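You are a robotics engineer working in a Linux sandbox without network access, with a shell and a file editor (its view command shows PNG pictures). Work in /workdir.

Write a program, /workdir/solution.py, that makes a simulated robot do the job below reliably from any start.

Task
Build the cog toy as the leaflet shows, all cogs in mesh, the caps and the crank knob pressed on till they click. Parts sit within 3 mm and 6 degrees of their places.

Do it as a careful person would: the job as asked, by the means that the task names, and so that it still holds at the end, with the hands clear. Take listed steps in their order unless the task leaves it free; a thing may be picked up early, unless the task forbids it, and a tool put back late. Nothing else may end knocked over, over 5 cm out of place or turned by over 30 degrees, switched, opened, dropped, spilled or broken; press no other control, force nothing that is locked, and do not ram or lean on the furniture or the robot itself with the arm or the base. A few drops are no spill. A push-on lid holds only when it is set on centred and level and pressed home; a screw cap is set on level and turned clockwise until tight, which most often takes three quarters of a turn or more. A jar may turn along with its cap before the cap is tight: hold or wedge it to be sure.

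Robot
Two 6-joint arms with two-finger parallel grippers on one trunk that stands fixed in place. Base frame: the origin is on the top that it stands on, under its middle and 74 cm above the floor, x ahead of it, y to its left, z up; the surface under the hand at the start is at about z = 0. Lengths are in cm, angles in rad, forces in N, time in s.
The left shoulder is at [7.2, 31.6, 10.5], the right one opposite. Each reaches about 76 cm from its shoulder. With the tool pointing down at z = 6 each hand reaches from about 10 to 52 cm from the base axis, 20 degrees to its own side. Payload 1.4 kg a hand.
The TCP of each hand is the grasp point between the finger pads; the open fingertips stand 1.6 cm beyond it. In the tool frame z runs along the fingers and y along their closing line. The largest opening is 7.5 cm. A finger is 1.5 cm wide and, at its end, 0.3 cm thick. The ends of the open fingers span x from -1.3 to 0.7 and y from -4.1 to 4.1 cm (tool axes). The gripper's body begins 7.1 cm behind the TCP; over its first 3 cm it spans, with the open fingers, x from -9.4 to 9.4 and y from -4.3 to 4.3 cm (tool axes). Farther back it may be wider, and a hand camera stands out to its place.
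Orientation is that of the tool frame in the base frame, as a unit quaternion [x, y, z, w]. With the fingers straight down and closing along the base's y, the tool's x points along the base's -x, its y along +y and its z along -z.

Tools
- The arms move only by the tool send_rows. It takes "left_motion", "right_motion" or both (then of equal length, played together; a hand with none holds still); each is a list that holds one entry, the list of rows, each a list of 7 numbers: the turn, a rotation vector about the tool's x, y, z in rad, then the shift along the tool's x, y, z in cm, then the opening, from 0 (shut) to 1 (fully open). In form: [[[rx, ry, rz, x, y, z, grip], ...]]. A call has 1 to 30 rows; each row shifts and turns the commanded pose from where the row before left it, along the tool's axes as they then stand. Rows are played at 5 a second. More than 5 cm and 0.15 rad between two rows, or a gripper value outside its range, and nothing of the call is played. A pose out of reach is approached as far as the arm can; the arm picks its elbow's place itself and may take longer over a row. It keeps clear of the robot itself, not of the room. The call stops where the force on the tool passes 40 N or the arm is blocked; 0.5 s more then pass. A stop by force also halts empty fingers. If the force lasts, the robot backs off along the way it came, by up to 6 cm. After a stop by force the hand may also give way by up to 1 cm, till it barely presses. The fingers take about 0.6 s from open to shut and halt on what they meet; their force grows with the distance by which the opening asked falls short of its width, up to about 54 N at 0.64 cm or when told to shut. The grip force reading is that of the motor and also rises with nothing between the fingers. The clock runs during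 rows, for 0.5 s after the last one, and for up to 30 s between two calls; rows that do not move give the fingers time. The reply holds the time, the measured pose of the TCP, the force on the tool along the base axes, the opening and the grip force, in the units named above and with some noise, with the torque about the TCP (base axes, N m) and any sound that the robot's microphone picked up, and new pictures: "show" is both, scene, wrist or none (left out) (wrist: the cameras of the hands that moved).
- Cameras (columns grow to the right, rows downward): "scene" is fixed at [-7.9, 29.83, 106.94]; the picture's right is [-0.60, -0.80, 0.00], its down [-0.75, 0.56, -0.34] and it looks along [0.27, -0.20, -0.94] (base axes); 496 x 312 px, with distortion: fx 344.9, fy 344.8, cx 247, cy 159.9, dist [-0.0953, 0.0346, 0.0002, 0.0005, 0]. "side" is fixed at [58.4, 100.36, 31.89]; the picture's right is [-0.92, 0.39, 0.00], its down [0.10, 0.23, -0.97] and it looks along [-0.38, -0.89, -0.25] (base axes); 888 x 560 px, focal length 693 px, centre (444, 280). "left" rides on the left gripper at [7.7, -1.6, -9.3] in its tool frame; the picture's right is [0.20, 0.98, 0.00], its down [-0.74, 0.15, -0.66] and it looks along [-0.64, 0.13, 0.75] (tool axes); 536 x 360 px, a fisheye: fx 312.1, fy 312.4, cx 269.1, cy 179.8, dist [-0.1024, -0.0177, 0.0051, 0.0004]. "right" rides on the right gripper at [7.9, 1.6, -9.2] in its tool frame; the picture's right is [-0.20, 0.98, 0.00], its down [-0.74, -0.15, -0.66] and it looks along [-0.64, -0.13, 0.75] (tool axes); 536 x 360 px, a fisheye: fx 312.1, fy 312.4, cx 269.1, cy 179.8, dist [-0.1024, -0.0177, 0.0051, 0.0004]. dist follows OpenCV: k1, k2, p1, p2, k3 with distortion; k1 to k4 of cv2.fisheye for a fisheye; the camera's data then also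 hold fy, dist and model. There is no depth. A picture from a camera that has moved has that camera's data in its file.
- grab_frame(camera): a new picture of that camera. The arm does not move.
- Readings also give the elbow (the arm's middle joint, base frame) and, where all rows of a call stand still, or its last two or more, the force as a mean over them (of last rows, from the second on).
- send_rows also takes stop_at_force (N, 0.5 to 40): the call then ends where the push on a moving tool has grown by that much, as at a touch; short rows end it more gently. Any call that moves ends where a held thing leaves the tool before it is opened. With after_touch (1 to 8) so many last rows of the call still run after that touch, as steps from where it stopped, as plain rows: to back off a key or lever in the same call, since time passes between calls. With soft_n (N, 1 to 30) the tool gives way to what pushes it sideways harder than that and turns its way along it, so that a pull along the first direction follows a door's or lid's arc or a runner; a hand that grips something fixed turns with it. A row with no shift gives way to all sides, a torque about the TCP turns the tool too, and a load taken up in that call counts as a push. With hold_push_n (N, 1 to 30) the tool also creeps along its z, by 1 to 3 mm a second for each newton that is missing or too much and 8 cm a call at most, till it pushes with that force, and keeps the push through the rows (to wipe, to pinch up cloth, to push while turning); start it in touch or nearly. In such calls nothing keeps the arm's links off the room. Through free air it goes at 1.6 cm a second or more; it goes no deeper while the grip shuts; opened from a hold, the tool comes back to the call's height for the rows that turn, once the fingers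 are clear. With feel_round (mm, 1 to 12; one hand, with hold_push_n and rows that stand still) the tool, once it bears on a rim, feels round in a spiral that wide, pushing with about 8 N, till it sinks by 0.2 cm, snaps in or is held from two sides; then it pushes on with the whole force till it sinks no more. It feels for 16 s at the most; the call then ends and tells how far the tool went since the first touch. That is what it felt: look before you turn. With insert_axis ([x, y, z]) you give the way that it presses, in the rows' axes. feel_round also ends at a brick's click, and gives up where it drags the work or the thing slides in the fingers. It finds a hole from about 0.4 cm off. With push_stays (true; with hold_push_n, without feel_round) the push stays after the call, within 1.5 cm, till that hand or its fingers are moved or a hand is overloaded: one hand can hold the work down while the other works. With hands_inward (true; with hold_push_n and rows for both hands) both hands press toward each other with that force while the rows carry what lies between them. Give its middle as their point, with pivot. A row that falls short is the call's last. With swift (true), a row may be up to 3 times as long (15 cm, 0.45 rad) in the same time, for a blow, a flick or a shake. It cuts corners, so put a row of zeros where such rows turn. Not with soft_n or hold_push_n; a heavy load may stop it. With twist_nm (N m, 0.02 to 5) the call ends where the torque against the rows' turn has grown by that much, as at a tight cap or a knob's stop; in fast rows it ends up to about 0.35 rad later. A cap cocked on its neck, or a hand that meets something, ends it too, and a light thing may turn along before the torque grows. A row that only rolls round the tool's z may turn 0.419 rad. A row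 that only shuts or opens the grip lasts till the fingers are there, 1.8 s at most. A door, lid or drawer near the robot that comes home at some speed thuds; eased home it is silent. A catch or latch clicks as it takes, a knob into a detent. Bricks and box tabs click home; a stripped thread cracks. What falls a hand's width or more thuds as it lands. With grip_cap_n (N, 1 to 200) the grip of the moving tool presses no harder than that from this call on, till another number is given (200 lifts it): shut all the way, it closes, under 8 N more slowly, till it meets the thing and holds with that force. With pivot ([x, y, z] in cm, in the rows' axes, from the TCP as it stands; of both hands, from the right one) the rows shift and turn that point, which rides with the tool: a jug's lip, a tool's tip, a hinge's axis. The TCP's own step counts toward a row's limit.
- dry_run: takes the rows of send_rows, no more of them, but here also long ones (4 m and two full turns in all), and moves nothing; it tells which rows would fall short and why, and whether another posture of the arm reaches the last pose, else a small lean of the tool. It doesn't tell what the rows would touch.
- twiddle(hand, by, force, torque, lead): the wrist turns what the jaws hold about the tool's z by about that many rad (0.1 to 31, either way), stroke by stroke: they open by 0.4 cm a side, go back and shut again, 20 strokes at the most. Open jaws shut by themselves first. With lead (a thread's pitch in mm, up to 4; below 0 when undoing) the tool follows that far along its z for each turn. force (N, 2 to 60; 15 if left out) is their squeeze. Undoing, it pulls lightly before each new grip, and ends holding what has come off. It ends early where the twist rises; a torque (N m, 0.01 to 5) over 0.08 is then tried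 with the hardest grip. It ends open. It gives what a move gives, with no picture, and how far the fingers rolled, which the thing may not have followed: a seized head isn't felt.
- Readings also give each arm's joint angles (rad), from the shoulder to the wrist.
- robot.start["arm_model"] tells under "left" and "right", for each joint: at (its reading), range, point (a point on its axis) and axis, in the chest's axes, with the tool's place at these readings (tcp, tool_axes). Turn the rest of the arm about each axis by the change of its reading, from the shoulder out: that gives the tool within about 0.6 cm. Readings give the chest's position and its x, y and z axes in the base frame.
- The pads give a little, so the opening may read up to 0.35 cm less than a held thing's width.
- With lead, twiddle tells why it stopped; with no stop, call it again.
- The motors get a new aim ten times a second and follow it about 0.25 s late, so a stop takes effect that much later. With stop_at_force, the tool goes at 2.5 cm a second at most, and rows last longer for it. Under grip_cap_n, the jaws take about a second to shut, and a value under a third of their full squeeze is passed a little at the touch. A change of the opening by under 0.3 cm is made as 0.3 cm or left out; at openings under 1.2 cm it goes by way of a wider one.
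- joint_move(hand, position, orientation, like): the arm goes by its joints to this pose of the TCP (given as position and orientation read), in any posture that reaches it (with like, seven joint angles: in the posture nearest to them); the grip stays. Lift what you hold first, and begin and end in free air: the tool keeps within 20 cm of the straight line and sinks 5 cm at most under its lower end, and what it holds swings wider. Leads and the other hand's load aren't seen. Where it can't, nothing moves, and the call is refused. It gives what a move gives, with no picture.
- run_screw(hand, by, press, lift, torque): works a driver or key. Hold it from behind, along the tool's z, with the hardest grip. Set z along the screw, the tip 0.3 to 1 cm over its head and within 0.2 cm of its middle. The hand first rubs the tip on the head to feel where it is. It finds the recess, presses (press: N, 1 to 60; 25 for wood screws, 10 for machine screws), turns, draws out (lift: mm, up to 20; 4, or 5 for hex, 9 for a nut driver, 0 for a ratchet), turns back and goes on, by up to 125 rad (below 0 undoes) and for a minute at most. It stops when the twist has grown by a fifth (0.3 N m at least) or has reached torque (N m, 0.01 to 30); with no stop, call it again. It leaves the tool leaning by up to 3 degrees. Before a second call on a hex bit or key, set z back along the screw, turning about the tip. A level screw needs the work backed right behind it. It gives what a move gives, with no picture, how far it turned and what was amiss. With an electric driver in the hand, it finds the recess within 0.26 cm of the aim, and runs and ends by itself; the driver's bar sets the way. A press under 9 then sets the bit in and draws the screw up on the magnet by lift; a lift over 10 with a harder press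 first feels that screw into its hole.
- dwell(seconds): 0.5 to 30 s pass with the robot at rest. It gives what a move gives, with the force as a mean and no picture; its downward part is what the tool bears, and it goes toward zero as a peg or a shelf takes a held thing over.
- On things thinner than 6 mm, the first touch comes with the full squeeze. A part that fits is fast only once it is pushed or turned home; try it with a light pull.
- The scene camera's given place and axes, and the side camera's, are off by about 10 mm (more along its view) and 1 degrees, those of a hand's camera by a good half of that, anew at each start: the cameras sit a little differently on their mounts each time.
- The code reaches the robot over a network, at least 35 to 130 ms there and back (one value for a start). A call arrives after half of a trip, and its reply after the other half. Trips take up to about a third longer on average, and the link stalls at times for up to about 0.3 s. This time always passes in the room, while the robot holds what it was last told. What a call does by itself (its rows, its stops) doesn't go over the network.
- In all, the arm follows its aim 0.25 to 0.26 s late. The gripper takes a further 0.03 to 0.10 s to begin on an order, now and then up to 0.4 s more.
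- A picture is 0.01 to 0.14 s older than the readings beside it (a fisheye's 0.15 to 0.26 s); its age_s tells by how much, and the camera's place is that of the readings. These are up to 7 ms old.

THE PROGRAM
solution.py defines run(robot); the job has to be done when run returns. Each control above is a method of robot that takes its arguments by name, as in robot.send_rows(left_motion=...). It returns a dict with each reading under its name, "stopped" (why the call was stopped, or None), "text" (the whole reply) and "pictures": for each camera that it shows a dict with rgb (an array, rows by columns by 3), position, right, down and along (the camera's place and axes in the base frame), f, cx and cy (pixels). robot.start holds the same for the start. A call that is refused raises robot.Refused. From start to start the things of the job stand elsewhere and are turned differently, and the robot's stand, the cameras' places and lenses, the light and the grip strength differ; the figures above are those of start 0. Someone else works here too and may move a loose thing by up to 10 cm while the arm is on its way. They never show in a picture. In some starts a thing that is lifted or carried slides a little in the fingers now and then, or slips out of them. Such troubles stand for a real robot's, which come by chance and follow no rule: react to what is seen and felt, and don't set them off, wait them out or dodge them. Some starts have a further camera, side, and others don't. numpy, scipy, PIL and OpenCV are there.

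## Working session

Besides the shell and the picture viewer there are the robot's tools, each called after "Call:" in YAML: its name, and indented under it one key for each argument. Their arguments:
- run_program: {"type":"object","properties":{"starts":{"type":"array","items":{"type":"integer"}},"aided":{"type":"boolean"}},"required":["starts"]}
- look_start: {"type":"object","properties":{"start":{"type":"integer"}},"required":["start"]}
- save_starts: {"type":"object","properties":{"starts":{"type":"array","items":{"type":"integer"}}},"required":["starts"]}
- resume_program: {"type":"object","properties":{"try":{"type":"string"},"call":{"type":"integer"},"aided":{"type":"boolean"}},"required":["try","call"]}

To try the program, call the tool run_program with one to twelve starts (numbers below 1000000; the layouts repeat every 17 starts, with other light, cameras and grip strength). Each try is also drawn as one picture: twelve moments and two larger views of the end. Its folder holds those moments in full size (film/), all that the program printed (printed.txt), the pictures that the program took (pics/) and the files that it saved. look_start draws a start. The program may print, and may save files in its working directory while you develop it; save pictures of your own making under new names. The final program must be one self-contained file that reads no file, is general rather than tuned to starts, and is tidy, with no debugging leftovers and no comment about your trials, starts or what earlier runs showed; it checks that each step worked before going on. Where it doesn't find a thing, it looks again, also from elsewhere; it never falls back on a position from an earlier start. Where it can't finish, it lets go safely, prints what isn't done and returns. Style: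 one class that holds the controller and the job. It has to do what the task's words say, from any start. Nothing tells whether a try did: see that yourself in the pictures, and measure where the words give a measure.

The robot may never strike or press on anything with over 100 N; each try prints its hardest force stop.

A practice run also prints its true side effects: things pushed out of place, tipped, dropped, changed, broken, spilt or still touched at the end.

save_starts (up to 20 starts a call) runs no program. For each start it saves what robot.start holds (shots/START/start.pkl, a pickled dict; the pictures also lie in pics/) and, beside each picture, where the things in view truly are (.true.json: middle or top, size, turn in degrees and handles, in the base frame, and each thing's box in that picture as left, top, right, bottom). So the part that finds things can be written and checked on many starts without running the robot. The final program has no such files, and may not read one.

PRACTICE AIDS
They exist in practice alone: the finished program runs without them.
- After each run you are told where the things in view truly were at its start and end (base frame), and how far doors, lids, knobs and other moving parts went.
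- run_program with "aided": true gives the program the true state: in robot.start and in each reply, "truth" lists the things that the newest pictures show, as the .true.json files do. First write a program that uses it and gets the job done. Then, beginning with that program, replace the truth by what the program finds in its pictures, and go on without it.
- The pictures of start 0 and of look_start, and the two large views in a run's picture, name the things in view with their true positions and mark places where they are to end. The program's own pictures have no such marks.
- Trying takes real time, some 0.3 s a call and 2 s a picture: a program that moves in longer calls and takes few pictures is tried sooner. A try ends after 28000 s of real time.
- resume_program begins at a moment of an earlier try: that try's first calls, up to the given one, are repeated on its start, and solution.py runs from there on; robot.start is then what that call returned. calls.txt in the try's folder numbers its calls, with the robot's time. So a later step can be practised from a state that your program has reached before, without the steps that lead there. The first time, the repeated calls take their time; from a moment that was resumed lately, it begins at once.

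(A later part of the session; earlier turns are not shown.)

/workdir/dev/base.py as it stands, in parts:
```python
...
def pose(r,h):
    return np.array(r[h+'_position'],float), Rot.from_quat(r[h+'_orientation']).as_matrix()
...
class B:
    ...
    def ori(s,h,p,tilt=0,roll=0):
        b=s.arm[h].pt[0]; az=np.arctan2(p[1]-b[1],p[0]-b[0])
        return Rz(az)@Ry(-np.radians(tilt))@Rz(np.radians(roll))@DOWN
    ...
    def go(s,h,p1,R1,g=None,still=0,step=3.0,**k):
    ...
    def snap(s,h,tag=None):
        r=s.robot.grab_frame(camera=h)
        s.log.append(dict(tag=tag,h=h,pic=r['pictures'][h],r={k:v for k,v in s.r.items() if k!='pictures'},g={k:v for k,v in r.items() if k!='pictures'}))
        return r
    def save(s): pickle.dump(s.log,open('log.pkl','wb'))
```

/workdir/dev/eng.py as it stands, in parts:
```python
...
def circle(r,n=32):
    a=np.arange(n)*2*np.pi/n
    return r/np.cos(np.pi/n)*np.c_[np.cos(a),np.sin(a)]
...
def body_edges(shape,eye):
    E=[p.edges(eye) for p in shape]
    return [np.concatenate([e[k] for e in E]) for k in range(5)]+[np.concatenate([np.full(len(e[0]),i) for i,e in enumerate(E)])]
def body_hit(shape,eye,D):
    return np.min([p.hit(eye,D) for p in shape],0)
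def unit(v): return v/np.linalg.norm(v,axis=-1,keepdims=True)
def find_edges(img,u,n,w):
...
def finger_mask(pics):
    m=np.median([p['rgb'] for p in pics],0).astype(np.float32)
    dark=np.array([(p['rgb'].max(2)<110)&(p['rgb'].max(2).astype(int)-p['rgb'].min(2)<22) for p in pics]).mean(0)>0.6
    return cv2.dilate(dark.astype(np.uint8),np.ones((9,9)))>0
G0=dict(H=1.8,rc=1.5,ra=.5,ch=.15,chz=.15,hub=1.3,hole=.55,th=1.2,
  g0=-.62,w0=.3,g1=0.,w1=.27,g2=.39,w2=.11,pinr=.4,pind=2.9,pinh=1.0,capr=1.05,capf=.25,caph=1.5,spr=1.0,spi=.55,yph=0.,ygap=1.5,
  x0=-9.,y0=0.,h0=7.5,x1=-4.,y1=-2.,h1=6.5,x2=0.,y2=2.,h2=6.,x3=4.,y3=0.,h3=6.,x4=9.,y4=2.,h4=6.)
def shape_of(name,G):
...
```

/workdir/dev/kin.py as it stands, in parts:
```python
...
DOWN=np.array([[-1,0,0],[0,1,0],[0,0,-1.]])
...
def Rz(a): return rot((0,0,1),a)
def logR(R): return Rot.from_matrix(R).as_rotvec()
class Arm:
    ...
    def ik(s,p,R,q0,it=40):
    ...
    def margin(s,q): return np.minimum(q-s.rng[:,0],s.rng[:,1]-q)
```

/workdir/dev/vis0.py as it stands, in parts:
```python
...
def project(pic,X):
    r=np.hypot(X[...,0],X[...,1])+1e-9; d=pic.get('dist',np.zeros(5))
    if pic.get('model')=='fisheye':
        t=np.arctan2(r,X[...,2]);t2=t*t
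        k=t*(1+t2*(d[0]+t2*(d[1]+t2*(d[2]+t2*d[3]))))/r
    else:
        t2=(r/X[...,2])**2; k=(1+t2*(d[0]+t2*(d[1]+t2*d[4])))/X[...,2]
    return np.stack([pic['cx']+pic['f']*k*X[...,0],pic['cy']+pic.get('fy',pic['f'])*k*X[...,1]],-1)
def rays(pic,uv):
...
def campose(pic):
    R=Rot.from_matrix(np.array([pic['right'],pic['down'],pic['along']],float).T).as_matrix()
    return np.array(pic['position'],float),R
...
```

View /workdir/v/a.png

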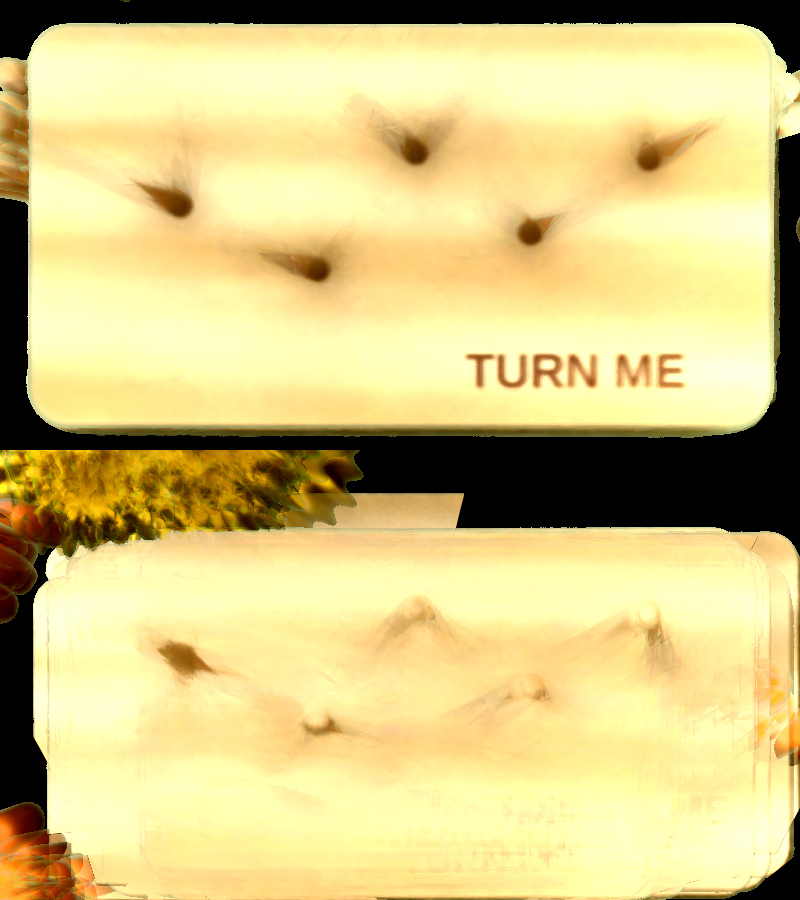

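```bash
cd /workdir/dev; cat > ba.py <<'EOF'
from eng import *
import pickle,sys
from scipy.optimize import least_squares
np.set_printoptions(precision=2,suppress=True,linewidth=200)
L=pickle.load(open('../runs/004_start2/log.pkl','rb'));res=pickle.load(open('t2.pkl','rb'))
st=pickle.load(open('../shots/2/start.pkl','rb'));arm={h:Arm(st,h) for h in('left','right')}
def Q(l): return np.array(l['r'][l['h']+'_joint angles'])[[0,1,3,4,5,6]]
def predict(l,x):
    a=arm[l['h']];q=Q(l);p0,R0=a.fk(q);p1,R1=a.fk(q+x[:6]);c,R=campose(l['pic'])
    cm=R0.T@(c-p0)+x[6:9];Rm=R0.T@R@Rot.from_rotvec(x[9:12]).as_matrix()
    return p1+R1@cm,R1@Rm
K={}
for h in arm:
    D=[d for d in res if L[d['i']]['h']==h]
    def r(x):
        o=[]
        for d in D:
            c,R=predict(L[d['i']],x);o+=[*(c-d['c'])/.2,*logR(R@d['R'].T)/.01]
        return np.r_[o,x[:6]/.04,x[6:9]/.5,x[9:]/.01]
    s=least_squares(r,np.zeros(12),loss='soft_l1');K[h]=s.x;print(h,np.degrees(s.x[:6]),s.x[6:9],np.degrees(s.x[9:]),np.median(np.abs(s.fun)))
V=[]
for i,l in enumerate(L):
    if l['tag'] in('home','blue cog'):continue
    c,R=predict(l,K[l['h']])
    for d in res:
        if d['i']==i:c,R=d['c'],d['R']
    V.append(dict(i=i,c=c,R=R))
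FM={h:finger_mask([l['pic'] for l in L if l['h']==h]) for h in arm}
O=[dict(name=t['name'],t=np.r_[t['centre'][:2],0],yaw=np.radians(t['yaw']),t0=np.array(t['centre'][:2])) for t in st and L[0]['g']['truth']]
G=dict(G0);G.update(x0=-8.8,y0=.84,x1=-3.32,y1=-1.72,x2=.6,y2=2.96,x3=5.16,y3=-.24,x4=10.,y4=2.68)
def corr(v,w,SH,silonly=False):
    l=L[v['i']];pic=l['pic'];img=cv2.GaussianBlur(pic['rgb'].astype(np.float32),(0,0),.5);out=[]
    for j,o in enumerate(O):
        Ro=Rz(o['yaw']);eye=(v['c']-o['t'])@Ro
        if np.linalg.norm(eye)>42 or 'tall' in o['name']:continue
        P,T,Ou,Kp,S,ID=body_edges(SH[o['name']],eye);idx=np.flatnonzero(Kp&(S|(not silonly)))
        d=P[idx]-eye;dist=np.linalg.norm(d,axis=1);idx=idx[body_hit(SH[o['name']],eye,d/dist[:,None])>dist-.25]
        X=(P[idx]@Ro.T+o['t']-v['c'])@v['R'];u=project(pic,X)
        ok=(X[:,2]>0)&(u[:,0]>5)&(u[:,0]<530)&(u[:,1]>5)&(u[:,1]<354)&(np.hypot(u[:,0]-269,u[:,1]-180)<262)
        ui=u.astype(int).clip(0,[535,359]);ok&=~FM[l['h']][ui[:,1],ui[:,0]]
        idx=idx[ok]
        if len(idx)<8:continue
        u=u[ok];t=unit(project(pic,X[ok]+.02*T[idx]@Ro.T@v['R'])-u);n=np.c_[t[:,1],-t[:,0]]
        off,g,_=find_edges(img,u,n,w);ok=g>6
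        if ok.sum()>5: out.append(dict(j=j,idx=idx[ok],m=(u+n*off[:,None])[ok],n=n[ok],w=np.minimum(g[ok]/25,1),eye=eye,P=P[idx[ok]],ID=ID[idx[ok]]))
    return out
def resid(v,c,P=None,dv=np.zeros(6),do=np.zeros(3)):
    o=O[c['j']];P=c['P'] if P is None else P
    X=(P@Rz(o['yaw']+do[2]).T+o['t']+[do[0],do[1],0]-v['c']-dv[:3])@(Rot.from_rotvec(dv[3:]).as_matrix()@v['R'])
    return ((project(L[v['i']]['pic'],X)-c['m'])*c['n']).sum(1)
def shapes(G): return {n:shape_of(n,G) for n in {o['name'] for o in O}}
def step(w,free,silonly=False):
    SH=shapes(G);SD=[shapes({**G,k:G[k]+1e-3}) for k in free]
    nv=len(V)*6;no=len(O)*3;N=nv+no+len(free);H=np.zeros((N,N));b=np.zeros(N);tot=[]
    dep={n:[k for k,sd in enumerate(SD) if not np.allclose(body_edges(sd[n],np.array([9,9,20.]))[0],body_edges(SH[n],np.array([9,9,20.]))[0],atol=1e-7,rtol=0)] for n in SH}
    for a,v in enumerate(V):
        v['C']=corr(v,w,SH,silonly)
        for c in v['C']:
            nm=O[c['j']]['name'];r=resid(v,c);tot+=list(r)
            J=[(resid(v,c,dv=e*1e-4)-r)/1e-4 for e in np.eye(6)]+[(resid(v,c,do=e*1e-4)-r)/1e-4 for e in np.eye(3)]
            J+=[(resid(v,c,body_edges(SD[k][nm],c['eye'])[0][c['idx']])-r)/1e-3 for k in dep[nm]]
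            J=np.array(J).T;ix=np.r_[a*6+np.arange(6),nv+c['j']*3+np.arange(3),nv+no+np.array(dep[nm],int)]
            W=c['w']/(1+(r/max(.35,w/4))**2)/.5**2
            H[np.ix_(ix,ix)]+=J.T@(J*W[:,None]);b[ix]-=J.T@(W*r)
    d=np.r_[np.tile([1/.3**2]*3+[1/.015**2]*3,len(V)),np.tile([1/.03**2,1/.03**2,1/.05**2],len(O)),np.full(len(free),1/.1**2)]
    for j,o in enumerate(O): b[nv+j*3:nv+j*3+2]-=(o['t'][:2]-o['t0'])/.03**2
    x=np.linalg.solve(H+np.diag(d),b)
    for a,v in enumerate(V): v['c']=v['c']+x[a*6:a*6+3];v['R']=Rot.from_rotvec(x[a*6+3:a*6+6]).as_matrix()@v['R']
    for j,o in enumerate(O): o['t'][:2]+=x[nv+j*3:nv+j*3+2];o['yaw']+=x[nv+j*3+2]
    for k,key in enumerate(free): G[key]+=x[nv+no+k]
    print(w,len(tot),np.median(np.abs(tot)))
def draw(ids,box=None,sc=2):
    out=[]
    for i in ids:
        v=[v for v in V if v['i']==i][0];im=cv2.resize(L[i]['pic']['rgb'][...,::-1],None,fx=sc,fy=sc,interpolation=cv2.INTER_CUBIC)
        for c in corr(v,2,shapes(G)):
            o=O[c['j']];u=project(L[i]['pic'],(c['P']@Rz(o['yaw']).T+o['t']-v['c'])@v['R'])
            for p in (u+.5)*sc-.5: cv2.circle(im,(int(p[0]*16),int(p[1]*16)),16,(255,0,255),-1,cv2.LINE_AA,4)
        out.append(im[:int(280*sc),int(100*sc):int(420*sc)])
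    cv2.imwrite('../v/a.png',np.vstack([np.hstack(out[:2]),np.hstack(out[2:])]))
if __name__=='__main__':
    for w in (5,4,3): step(w,[],True)
    draw((30,48,52,56),sc=2.5)
    pickle.dump((V,O,G),open('ba.pkl','wb'))
EOF
time python3 ba.py
```

```text
left [-1.01  1.85 -0.6   1.58  3.26 -1.32] [-0.15 -0.08  0.27] [0.44 0.09 0.21] 0.5474751195357659
right [-2.75  1.56  0.39  2.12 -2.33  0.27] [ 0.39  0.33 -0.83] [-0.06  0.1   0.03] 0.3088789621440976
5 21590 0.7450211895629926
4 21310 0.42943806946276997
3 21263 0.3609540238976473
real	0m4.493s
user	0m4.545s
sys	0m0.132s
```

View /workdir/v/a.png

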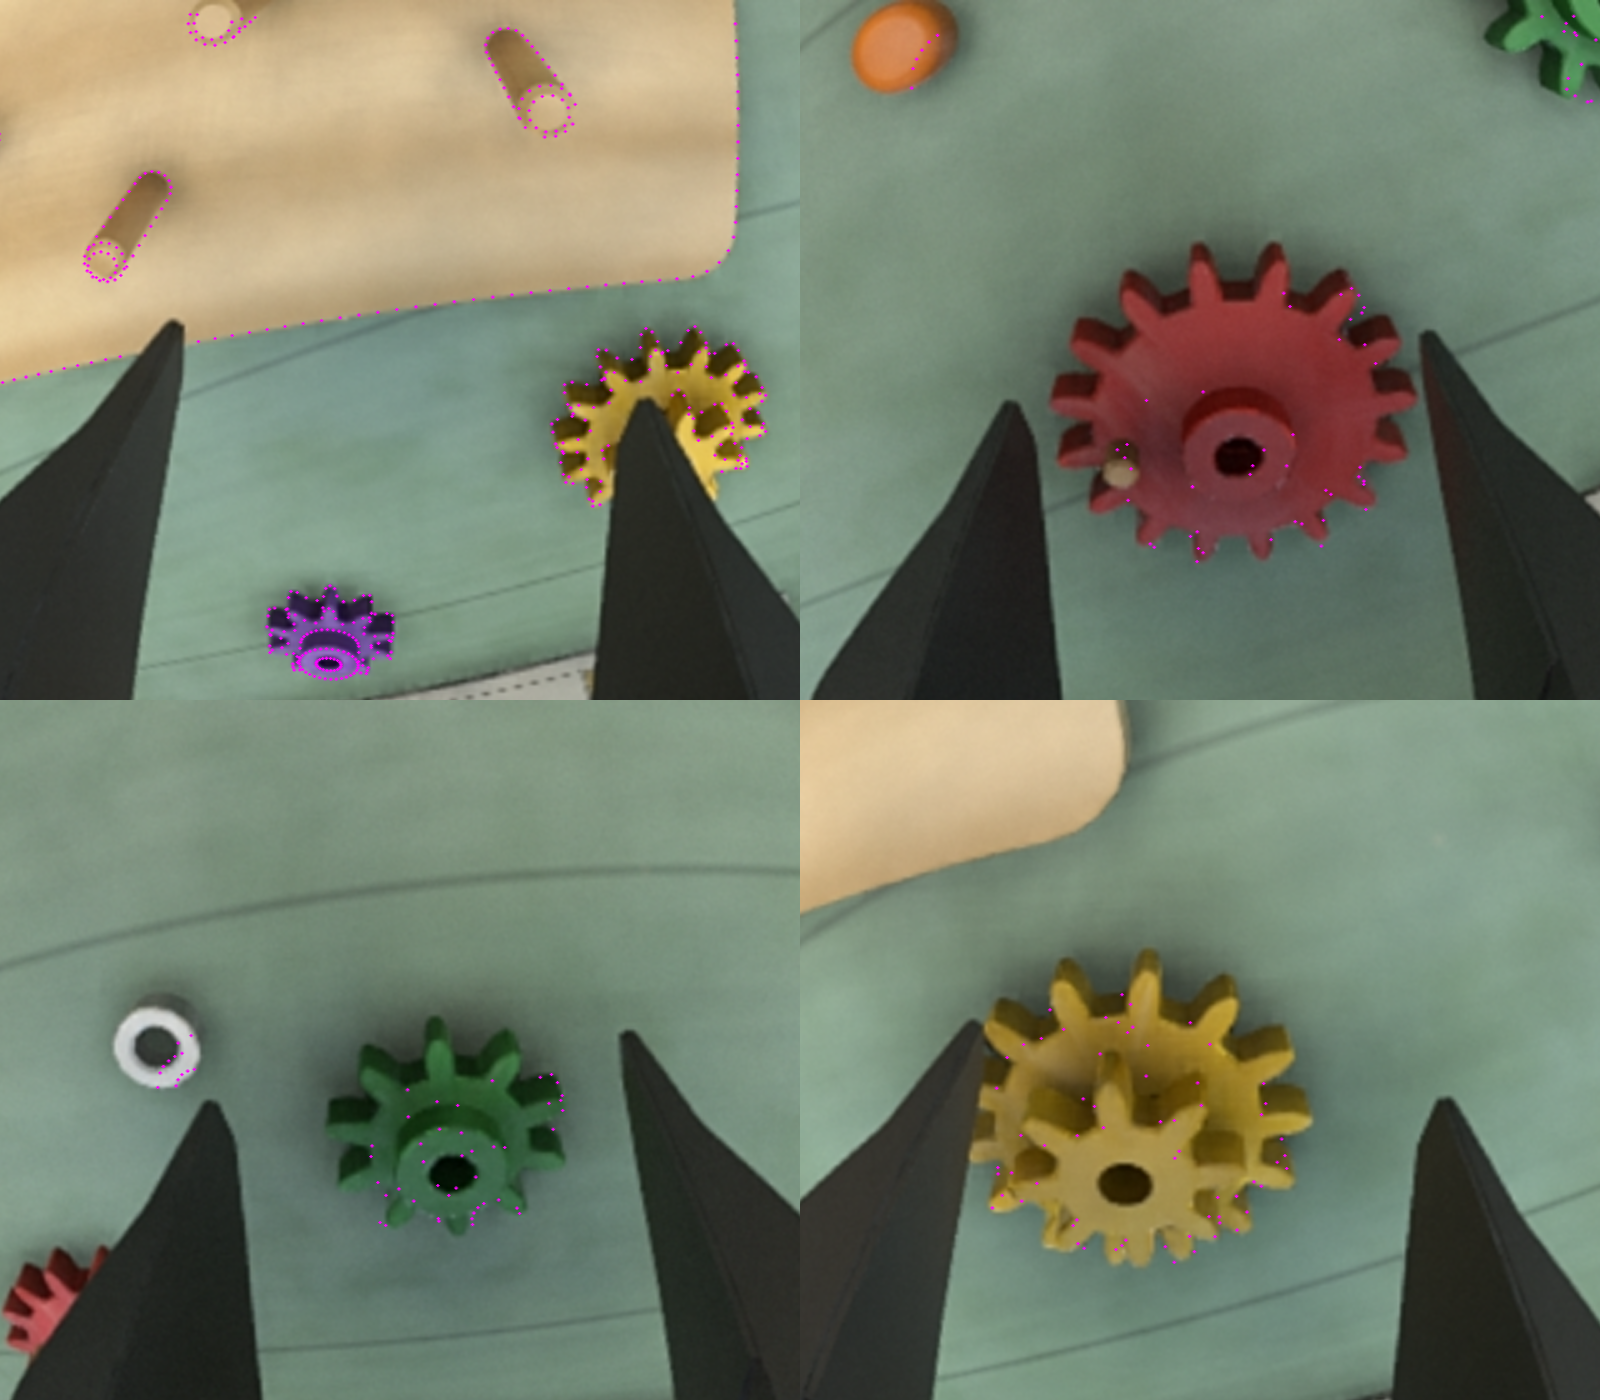

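```bash
cd /workdir/dev; cat > ba2.py <<'EOF'
from ba import *
def coarse(v,W=30):
    l=L[v['i']];pic=l['pic'];img=cv2.GaussianBlur(pic['rgb'].astype(np.float32),(0,0),1.2);SH=shapes(G)
    gx=cv2.Sobel(img,-1,1,0)/8;gy=cv2.Sobel(img,-1,0,1)/8
    o=[o for o in O if o['name']==l['tag']][0];Ro=Rz(o['yaw']);eye=(v['c']-o['t'])@Ro
    P,T,Ou,Kp,S,ID=body_edges(SH[o['name']],eye);idx=np.flatnonzero(Kp)
    d=P[idx]-eye;dist=np.linalg.norm(d,axis=1);idx=idx[body_hit(SH[o['name']],eye,d/dist[:,None])>dist-.25]
    X=(P[idx]@Ro.T+o['t']-v['c'])@v['R'];u=project(pic,X);t=unit(project(pic,X+.02*T[idx]@Ro.T@v['R'])-u)
    best=(0,)
    for dx in range(-W,W+1):
        for dy in range(-W,W+1):
            ui=(u+[dx,dy]).round().astype(int).clip(0,[535,359])
            s=np.minimum(np.linalg.norm(gx[ui[:,1],ui[:,0]]*t[:,1:]-gy[ui[:,1],ui[:,0]]*t[:,:1],axis=1),12).mean()
            best=max(best,(s,dx,dy))
    m=u.mean(0);a=rays(pic,m);b=rays(pic,m+best[1:]);v['R']=v['R']@Rot.from_rotvec(np.cross(b,a)).as_matrix()
    print(v['i'],best)
allV=V[:];V[:]=[v for v in allV if L[v['i']]['tag']=='board']
bk=['H','rc','ra','ch','chz']+[f'{c}{i}' for i in range(5) for c in 'xyh']
for w in (4,3,2): step(w,[],True)
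for w in (3,2,2,1.5): step(w,bk)
for v in allV:
    if L[v['i']]['tag']!='board':coarse(v)
V[:]=allV
for w in (4,3,3,2): step(w,[],True)
fr=[k for k in G if k not in('g1','caph')]
for w in (3,3,2,2,2,1.5,1.5,1.5): step(w,fr)
print({k:round(float(x),3) for k,x in G.items()})
print([(o['name'][:4],(o['t'][:2]-o['t0']).round(2)) for o in O])
draw((30,48,52,56),sc=2.5)
pickle.dump((V,O,G),open('ba.pkl','wb'))
EOF
time python3 ba2.py
```

```text
left [-1.01  1.85 -0.6   1.58  3.26 -1.32] [-0.15 -0.08  0.27] [0.44 0.09 0.21] 0.5474751195357659
right [-2.75  1.56  0.39  2.12 -2.33  0.27] [ 0.39  0.33 -0.83] [-0.06  0.1   0.03] 0.3088789621440976
4 20211 0.6517165899276767
3 20160 0.3656693398952506
2 20030 0.30710587836802505
3 29652 0.3971640318632126
2 29267 0.2632490275427692
2 29301 0.24373593041672914
1.5 29001 0.23229192011058414
46 (np.float64(11.108627293257873), -22, -14)
47 (np.float64(9.217256600421335), -25, -18)
48 (np.float64(9.046550435202157), -28, -19)
49 (np.float64(9.567798164855741), -22, -13)
50 (np.float64(10.46271197670737), -11, -16)
51 (np.float64(9.653895017009607), -11, -20)
52 (np.float64(9.234660595478191), -15, -20)
53 (np.float64(10.66880386173504), -13, -12)
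54 (np.float64(10.935948056858797), 7, -14)
55 (np.float64(10.117163396251808), 6, -18)
56 (np.float64(9.686378481879402), 9, -19)
57 (np.float64(10.067448760621096), 5, -9)
4 22952 0.24744042323436333
3 22869 0.22022217139602007
3 22904 0.2106802929192958
2 22728 0.20016843825578193
3 33655 0.2706033065914847
3 33673 0.22200298123061382
2 33396 0.20821810513735278
2 33389 0.20130741223694554
2 33384 0.19843091443181954
1.5 33047 0.19456713274121318
1.5 33123 0.19210396707057206
1.5 33131 0.19123725593088836
{'H': 1.961, 'rc': 1.479, 'ra': 0.482, 'ch': 0.137, 'chz': 0.159, 'hub': 1.259, 'hole': 0.516, 'th': 1.162, 'g0': -0.552, 'w0': 0.325, 'g1': 0.0, 'w1': 0.281, 'g2': 0.388, 'w2': 0.133, 'pinr': 0.372, 'pind': 2.748, 'pinh': 0.932, 'capr': 1.012, 'capf': 0.339, 'caph': 1.5, 'spr': 1.027, 'spi': 0.524, 'yph': -0.0, 'ygap': 1.532, 'x0': -8.832, 'y0': 0.802, 'h0': 7.493, 'x1': -3.305, 'y1': -1.777, 'h1': 6.469, 'x2': 0.628, 'y2': 2.897, 'h2': 5.978, 'x3': 5.213, 'y3': -0.32, 'h3': 5.97, 'x4': 9.965, 'y4': 2.649, 'h4': 5.986}
[('cog ', array([0.02, 0.01])), ('red ', array([-0.05,  0.02])), ('tall', array([0., 0.])), ('yell', array([0.05, 0.02])), ('shor', array([-0.04,  0.08])), ('gree', array([ 0.01, -0.1 ])), ('shor', array([-0.04, -0.01])), ('blue', array([0., 0.])), ('shor', array([-0.03, -0.01])), ('purp', array([ 0.06, -0.02])), ('shor', array([ 0.02, -0.05])), ('axle', array([0.05, 0.12])), ('axle', array([-0.06,  0.05])), ('axle', array([0.01, 0.05])), ('axle', array([-0.02, -0.11])), ('axle', array([ 0.02, -0.06]))]
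real	0m31.969s
user	0m32.038s
sys	0m0.104s
```

View /workdir/v/a.png

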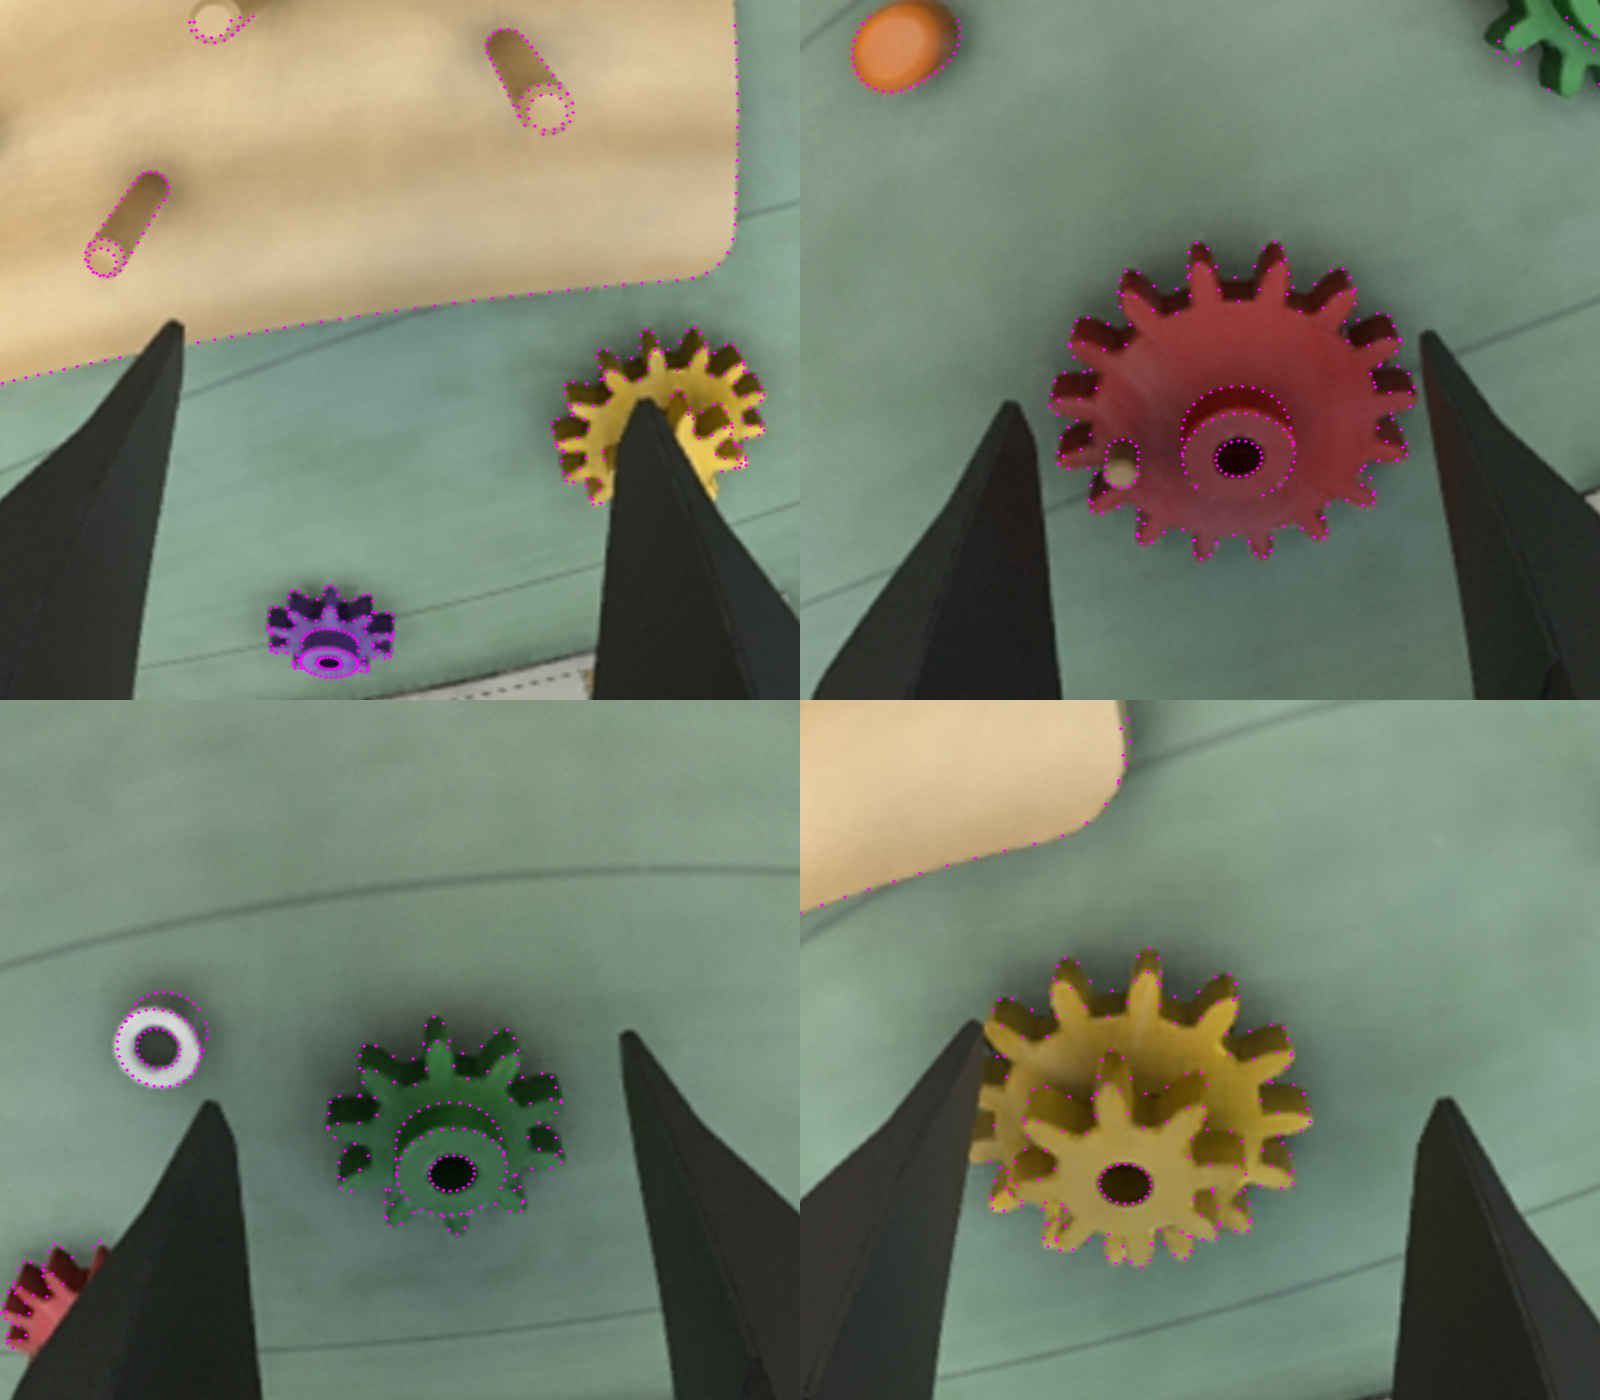

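```bash
cd /workdir/dev
cat > k1.py <<'EOF'
from eng import *
import pickle,sys
from scipy.optimize import least_squares
np.set_printoptions(precision=2,suppress=True,linewidth=200)
L=pickle.load(open('../runs/004_start2/log.pkl','rb'));V,O,G=pickle.load(open('ba.pkl','rb'))
st=pickle.load(open('../shots/2/start.pkl','rb'));arm={h:Arm(st,h) for h in('left','right')}
def Q(l): return np.array(l['r'][l['h']+'_joint angles'])[[0,1,3,4,5,6]]
def grav(a,q):
    p,R,P,A=a.fk(q,True)
    com=[(P[1]+P[2])/2,(P[2]+P[3])/2,P[4],p-9*R[:,2]];m=[1.3,1.0,.6,.9];first=[1,2,3,5]
    return np.array([sum(mm*9.81*np.cross(c-P[j],[0,0,-1.])@A[j]/100 for c,mm,f in zip(com,m,first) if f>=j) for j in range(6)])
def predict(l,x,prev):
    a=arm[l['h']];q=Q(l);p0,R0=a.fk(q);p1,R1=a.fk(q+x[:6]+x[12:18]*grav(a,q)+x[18:24]*np.sign(q-prev));c,R=campose(l['pic'])
    cm=R0.T@(c-p0)+x[6:9];Rm=R0.T@R@Rot.from_rotvec(x[9:12]).as_matrix()
    return p1+R1@cm+x[24:27],R1@Rm
for h in arm:
  D=[d for d in V if L[d['i']]['h']==h]
  for name,sg,sb,sp in (('off',1e-6,1e-6,1e-5),('sag',.02,1e-6,1e-5),('sag+back',.02,.01,1e-5),('+base',.02,.01,.3)):
    def r(x):
        o=[]
        for d in D:
            c,R=predict(L[d['i']],x,Q(L[d['i']-1]));k=1 if L[d['i']]['tag']=='board' else .4;o+=[*(c-d['c'])/.05*k,*logR(R@d['R'].T)/.002*k]
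        return np.r_[o,x[:6]/.04,x[6:9]/.5,x[9:12]/.01,x[12:18]/sg,x[18:24]/sb,x[24:]/sp]
    s=least_squares(r,np.zeros(27),loss='soft_l1',x_scale=np.r_[[.04]*6,[.5]*3,[.01]*3,[sg]*6,[sb]*6,[sp]*3]);x=s.x
    e=s.fun[:-27].reshape(-1,6)*[.05,.05,.05,.1146,.1146,.1146]
    print(h,name,'rms',e[:22].std(0),'cost',s.cost);print('   off',np.degrees(x[:6]),x[6:9],np.degrees(x[9:12]),'sag',np.degrees(x[12:18]),'bl',np.degrees(x[18:24]),x[24:])
    if name=='sag+back':print(e[22:]/.4)
print(grav(arm['right'],Q(L[0])),grav(arm['right'],Q(L[48])))
EOF
python3 k1.py
```

```text
left off rms [0.09 0.2  0.13 0.17 0.27 0.22] cost 212.90249743868463
   off [-1.04  1.8  -2.15  3.26  3.13 -1.33] [-0.25  0.07  0.83] [0.42 0.01 0.04] sag [ 0. -0.  0.  0.  0.  0.] bl [-0. -0. -0. -0.  0. -0.] [ 0. -0. -0.]
left sag rms [0.08 0.21 0.11 0.2  0.17 0.22] cost 192.6756488037426
   off [-1.02  2.28 -4.42  3.45  3.08 -1.31] [-0.16  0.08  1.01] [0.72 0.08 0.12] sag [ 0.   -0.07  0.34  0.85  1.16  0.64] bl [-0. -0. -0.  0.  0. -0.] [ 0. -0.  0.]
left sag+back rms [0.07 0.21 0.09 0.2  0.16 0.09] cost 163.4575712211104
   off [-0.96  2.02 -4.76  3.11  3.03 -1.31] [-0.27  0.09  0.93] [0.81 0.13 0.17] sag [ 0.   -0.06  0.49  1.04  1.58 -0.84] bl [-0.18 -0.05 -0.04  0.07  0.01 -0.04] [ 0. -0. -0.]
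[[-0.13  0.65 -0.17  0.53  0.18 -0.33]
 [-0.15  0.59 -0.27 -0.05 -0.37 -0.08]
 [-0.29  0.56 -0.3   0.06 -0.5  -0.41]
 [-0.02  0.44 -0.02  0.64  0.05  0.02]]
left +base rms [0.04 0.04 0.06 0.15 0.1  0.09] cost 64.62047354169869
   off [ 0.74 -0.54 -1.66  3.    3.21  0.29] [-0.38  0.16  0.91] [ 0.47  0.09 -0.02] sag [ 0.    0.06  0.34  0.68  0.72 -0.13] bl [-0.15 -0.06 -0.01 -0.03 -0.01 -0.05] [ 1.2  -0.13 -0.05]
right off rms [0.07 0.19 0.08 0.17 0.17 0.2 ] cost 283.2184383307228
   off [-2.4   1.33  0.03  2.73 -2.19  0.21] [ 0.24  0.17 -0.76] [-0.13  0.2   0.28] sag [ 0. -0.  0.  0.  0. -0.] bl [-0. -0. -0. -0.  0. -0.] [ 0. -0. -0.]
right sag rms [0.08 0.19 0.08 0.21 0.08 0.2 ] cost 258.0378390703301
   off [-2.41  1.01 -6.2   3.13 -2.39  0.21] [ 0.25  0.15 -0.46] [ 0.17 -0.03  0.09] sag [-0.    0.02  1.11  0.38  0.94 -0.57] bl [-0.  0. -0.  0.  0. -0.] [ 0. -0. -0.]
right sag+back rms [0.06 0.16 0.09 0.2  0.07 0.12] cost 233.1803700812627
   off [-2.45  1.52 -6.42  2.63 -2.43  0.23] [ 0.36  0.14 -0.66] [ 0.3  -0.08  0.04] sag [-0.   -0.03  1.19  0.43  1.27 -0.74] bl [-0.15 -0.   -0.11  0.01  0.02 -0.06] [ 0. -0. -0.]
[[-0.41 -0.95  0.19  0.11  1.96 -0.86]
 [-0.18 -0.61  0.19 -0.59  2.48 -1.34]
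 [-0.42 -0.75 -0.09 -0.57  1.96 -1.06]
 [-0.22 -0.06  0.3  -1.01  2.44 -2.96]
 [-0.65 -0.59 -0.35 -0.7   0.21  0.26]
 [-0.15 -0.07 -0.41 -1.64  0.04 -0.47]
 [-0.41 -0.24 -0.48 -1.61  0.21 -0.14]
 [-0.18  0.09 -0.09 -1.97  0.97 -1.81]]
right +base rms [0.04 0.05 0.07 0.15 0.06 0.12] cost 169.1593218552518
   off [-1.66  0.89 -2.78  1.83 -2.35  1.09] [ 0.55  0.33 -0.48] [ 0.18  0.01 -0.  ] sag [-0.   -0.01  0.74  0.58  0.82 -0.49] bl [-0.15  0.02 -0.08  0.   -0.01 -0.06] [ 0.77 -0.1   0.51]
[ 0.    5.7   4.76 -0.18  0.04 -0.  ] [ 0.    9.57  4.77 -0.16 -0.    0.  ]
```

```bash
cd /workdir; cat > solution.py <<'EOF'
import sys; sys.path.insert(0,'/workdir/dev')
from base import *
def run(robot):
    b=B(robot)
    rng=np.random.default_rng(1)
    for h in ('right','left'):
        p,R=pose(b.r,h)
        for g in (1,.66,.33,0,1):
            b.go(h,p,R,g,still=4); b.snap(h,'finger')
    b.go('right',(30,-12,10),Rz(.5)@DOWN,still=1)
    for roll in (0,1.2,-1.2):
        b.go('right',(30,-12,10),Rz(.5+roll)@DOWN,still=1)
        p=np.array([27,8,12]);b.go('left',p,b.ori('left',p,35,-30),still=1);b.snap('left','other')
    p=np.array([25,35,13]);b.go('left',p,b.ori('left',p),still=1)
    for h in ('right','left'):
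        base=b.arm[h].pt[0];sg=1 if h=='right' else -1
        for az in np.r_[np.linspace(70,-55,22),np.linspace(-55,70,22)]:
            while True:
                r=rng.uniform(20,40);a=np.radians(az*sg)
                p=np.r_[base[:2]+r*np.array([np.cos(a),np.sin(a)]),rng.uniform(11,15)]
                R=b.ori(h,p,rng.uniform(-8,25),rng.uniform(-45,45))
                q,ok=b.arm[h].ik(p,R,b.q(h))
                if ok and b.arm[h].margin(q).min()>0.08: break
            b.go(h,p,R,1.0,still=1); b.snap(h,'wide')
        p=base+[25,0,0];p[2]=13
        b.go(h,p,b.ori(h,p),still=1)
    b.save()
EOF
```

```text
(no output)
```

Call:
run_program:
  starts: [2]
  aided: true

```text
start 2: the program ran to its end; ended at 219 s after 209 calls; force stops 0; side effects: none; picture: runs/005_start2/film.png
truly, at the start (base frame, cm): cog board middle [22.9, -0.6, 3.7], turned -103.0 degrees; red cog middle [46.7, -36.4, 1.1], turned -103.0 degrees; tall spacer middle [8.8, 14.0, 1.2], turned -39.0 degrees; yellow cog middle [40.3, 9.1, 1.4], turned -106.0 degrees; short spacer middle [38.9, 36.5, 0.5], turned -115.0 degrees; green cog middle [39.4, -24.8, 1.1], turned 0.0 degrees; short spacer middle [11.9, 23.5, 0.5], turned 74.0 degrees; blue cog middle [18.1, 41.3, 1.1], turned 75.0 degrees; short spacer middle [14.3, -29.1, 0.5], turned 34.0 degrees; purple cog middle [47.1, -6.9, 1.1], turned -62.0 degrees; short spacer middle [35.9, -31.2, 0.5], turned 150.0 degrees; axle cap middle [37.7, 30.8, 0.8], turned 150.0 degrees; axle cap middle [18.8, 23.6, 0.8], turned 91.0 degrees; axle cap middle [37.6, 22.6, 0.8], turned 176.0 degrees; axle cap middle [35.1, -38.7, 0.8], turned 165.0 degrees; axle cap middle [19.2, -20.4, 0.8], turned -146.0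 degrees
truly, at the end (base frame, cm): cog board middle [22.9, -0.6, 3.7], turned -103.0 degrees; red cog middle [46.7, -36.4, 1.1], turned -103.0 degrees; tall spacer middle [8.8, 14.0, 1.2], turned -39.0 degrees; yellow cog middle [40.3, 9.1, 1.4], turned -106.0 degrees; short spacer middle [38.9, 36.5, 0.5], turned -115.0 degrees; green cog middle [39.4, -24.8, 1.1], turned 0.0 degrees; short spacer middle [11.9, 23.5, 0.5], turned 74.0 degrees; blue cog middle [18.1, 41.3, 1.1], turned 75.0 degrees; short spacer middle [14.3, -29.1, 0.5], turned 34.0 degrees; purple cog middle [47.1, -6.9, 1.1], turned -62.0 degrees; short spacer middle [35.9, -31.2, 0.5], turned 150.0 degrees; axle cap middle [37.7, 30.8, 0.8], turned 150.0 degrees; axle cap middle [18.8, 23.6, 0.8], turned 91.0 degrees; axle cap middle [37.6, 22.6, 0.8], turned 176.0 degrees; axle cap middle [35.1, -38.7, 0.8], turned 165.0 degrees; axle cap middle [19.2, -20.4, 0.8], turned -146.0 degrees
84 -0.18 -0.27] [-0.9, -0.9, -1.3] 171.9 None []
cmd [24.58 56.57 12.  ] err [ 0.06 -0.1  -0.2 ] dr [-0.29 -0.02  0.2 ] [-0.5, 1.0, -0.5] 173.9 None []
cmd [19.89 49.87 11.55] err [-0.16  0.11  0.2 ] dr [0.04 0.23 1.18] [-0.5, 0.0, 0.6] 177.3 None []
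cmd [23.89 50.65 11.23] err [ 0.01 -0.13 -0.07] dr [ 0.34 -0.28 -0.61] [-0.9, -1.3, -1.7] 178.5 None []
cmd [21.59 44.62 11.32] err [0.23 0.15 0.03] dr [ 0.25  0.12 -0.83] [0.6, 0.1, 0.1] 180.7 None []
cmd [34.77 51.82 12.07] err [-0.29  0.04  0.01] dr [-0.13 -0.4   0.39] [-0.5, -0.8, -0.4] 182.5 None []
cmd [35.86 48.1  11.51] err [ 0.04  0.06 -0.3 ] dr [-0.42  0.65  0.22] [0.4, 0.7, 0.4] 183.9 None []
cmd [27.3  40.06 13.51] err [ 0.16 -0.    0.14] dr [-0.17 -0.69  0.49] [0.4, 1.0, 0.0] 186.7 None []
cmd [34.19 39.89 13.09] err [-0.38 -0.28  0.  ] dr [ 0.06  0.31 -0.45] [-0.6, -0.5, 0.1] 188.3 None []
cmd [29.6  35.62 14.11] err [ 0.39  0.2  -0.06] dr [ 0.53 -0.01 -0.42] [0.8, 0.3, -0.2] 190.2 None []
cmd [36.04 33.91 12.21] err [-0.14 -0.13  0.03] dr [-0.38 -0.2   0.73] [-1.8, -0.7, -0.8] 192.4 None []
cmd [33.51 30.71 13.49] err [-0.08  0.16 -0.11] dr [ 0.11  0.63 -0.1 ] [0.0, -0.6, 0.1] 194.8 None []
cmd [42.54 27.13 11.21] err [ 0.02 -0.29  0.27] dr [-0.11 -0.54 -0.67] [-2.5, 0.3, -1.4] 197.6 None []
cmd [34.3  24.79 13.53] err [ 0.03  0.1  -0.27] dr [-0.16  0.45  0.96] [-0.7, 0.2, -0.2] 199.2 None []
cmd [29.09 23.21 12.41] err [0.01 0.13 0.12] dr [ 0.28  0.43 -0.21] [0.7, -0.8, 0.6] 201.0 None []
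cmd [26.75 21.47 14.86] err [ 0.15 -0.06  0.03] dr [ 0.06 -0.91 -1.17] [-0.4, -0.2, -0.6] 202.8 None []
cmd [29.89 17.13 14.78] err [-0.35  0.31 -0.01] dr [0.16 0.28 0.67] [-0.7, -0.3, -0.1] 204.0 None []
cmd [25.78 16.53 12.91] err [ 0.2  -0.22 -0.06] dr [-0.67 -0.05  0.81] [-0.2, 0.5, -0.2] 206.2 None []
cmd [25.08 13.87 11.4 ] err [-0.04 -0.03  0.01] dr [ 0.54  0.13 -0.59] [1.7, 0.0, 1.2] 207.2 None []
cmd [25.15 10.04 14.95] err [-0.01  0.11 -0.08] dr [-0.24 -0.02  0.38] [-0.5, -0.3, -1.0] 209.2 None []
cmd [28.25  1.38 12.87] err [ 0.02 -0.06  0.21] dr [-0.44 -0.32 -0.09] [-1.4, 1.1, -0.8] 210.8 None []
cmd [26.57 -3.04 14.85] err [-0.16 -0.04 -0.34] dr [ 0.89  0.55 -0.07] [-0.4, -0.6, 1.0] 212.0 None []
cmd [20.97 -0.76 11.87] err [ 0.26 -0.1   0.08] dr [-0.36 -0.59 -0.37] [0.8, -0.7, 0.0] 213.5 None []
cmd [15.57  3.69 12.4 ] err [-0.09  0.2   0.05] dr [0.15 0.13 0.63] [-0.2, -0.7, 0.6] 215.7 None []
cmd [30.99 30.02 13.  ] err [ 0.07 -0.38 -0.15] dr [-0.23 -0.11 -1.26] [-1.5, -0.7, -0.5] 219.5 None []
```

```bash
cd /workdir; python3 -c "
import pickle,cv2,numpy as np
L=pickle.load(open('runs/005_start2/log.pkl','rb'))
print([(l['r'][l['h']+'_opening']) for l in L[:10]])
ims=[(255*(l['pic']['rgb'][...,::-1]/255)**.6).astype(np.uint8) for l in L]
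a=[ims[i] for i in (0,2,3,10,11,12,5,7,8)]
cv2.imwrite('v/a.png',np.vstack([np.hstack(a[j:j+3]) for j in range(0,9,3)]))
"
```

```text
[7.5, 4.99, 2.5, 0.0, 7.42, 7.5, 4.99, 2.5, 0.0, 7.46]
```

View /workdir/v/a.png

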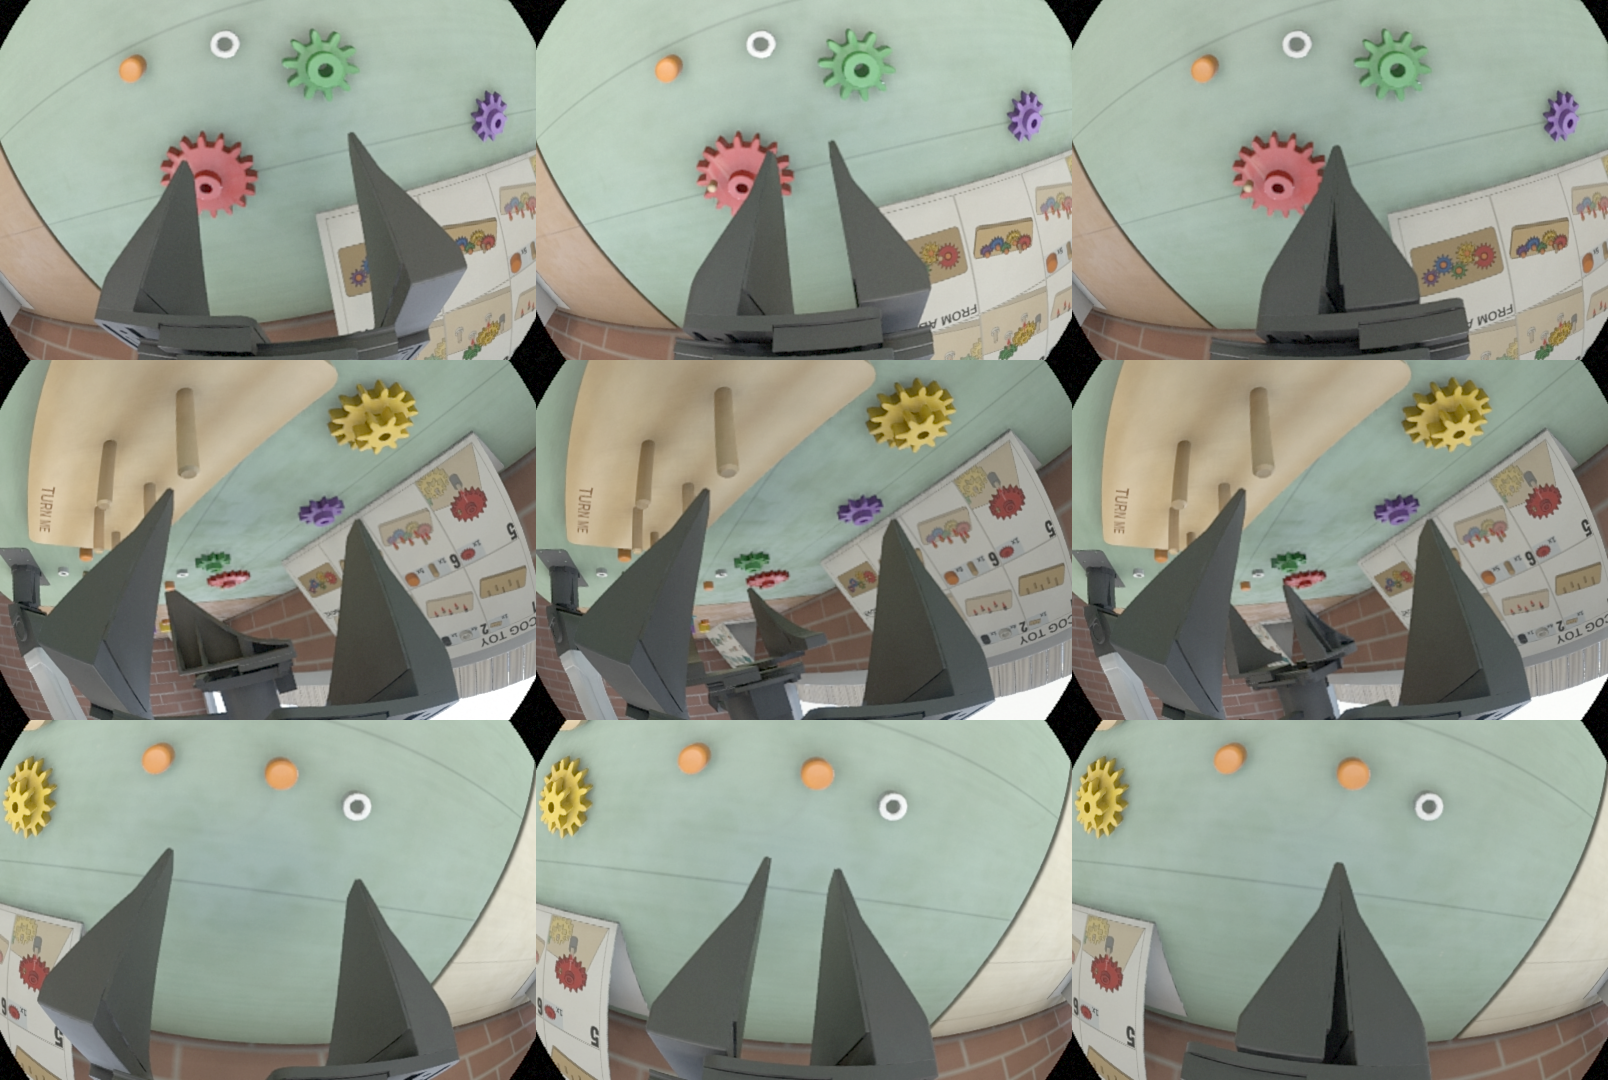

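```bash
cd /workdir; python3 -c "
import pickle,cv2,numpy as np
L=pickle.load(open('runs/005_start2/log.pkl','rb'))
g=lambda im:(255*(im/255)**.6).astype(np.uint8)
a=cv2.resize(g(cv2.imread('shots/2/pics/000_side.png')[90:370,400:750]),None,fx=2.5,fy=2.5,interpolation=cv2.INTER_CUBIC)
b=cv2.resize(cv2.rotate(g(L[10]['pic']['rgb'][215:355,155:305,::-1]),cv2.ROTATE_180),None,fx=5,fy=5,interpolation=cv2.INTER_CUBIC)
cv2.imwrite('v/a.png',np.hstack([a,b]))
"
```

```text
(no output)
```

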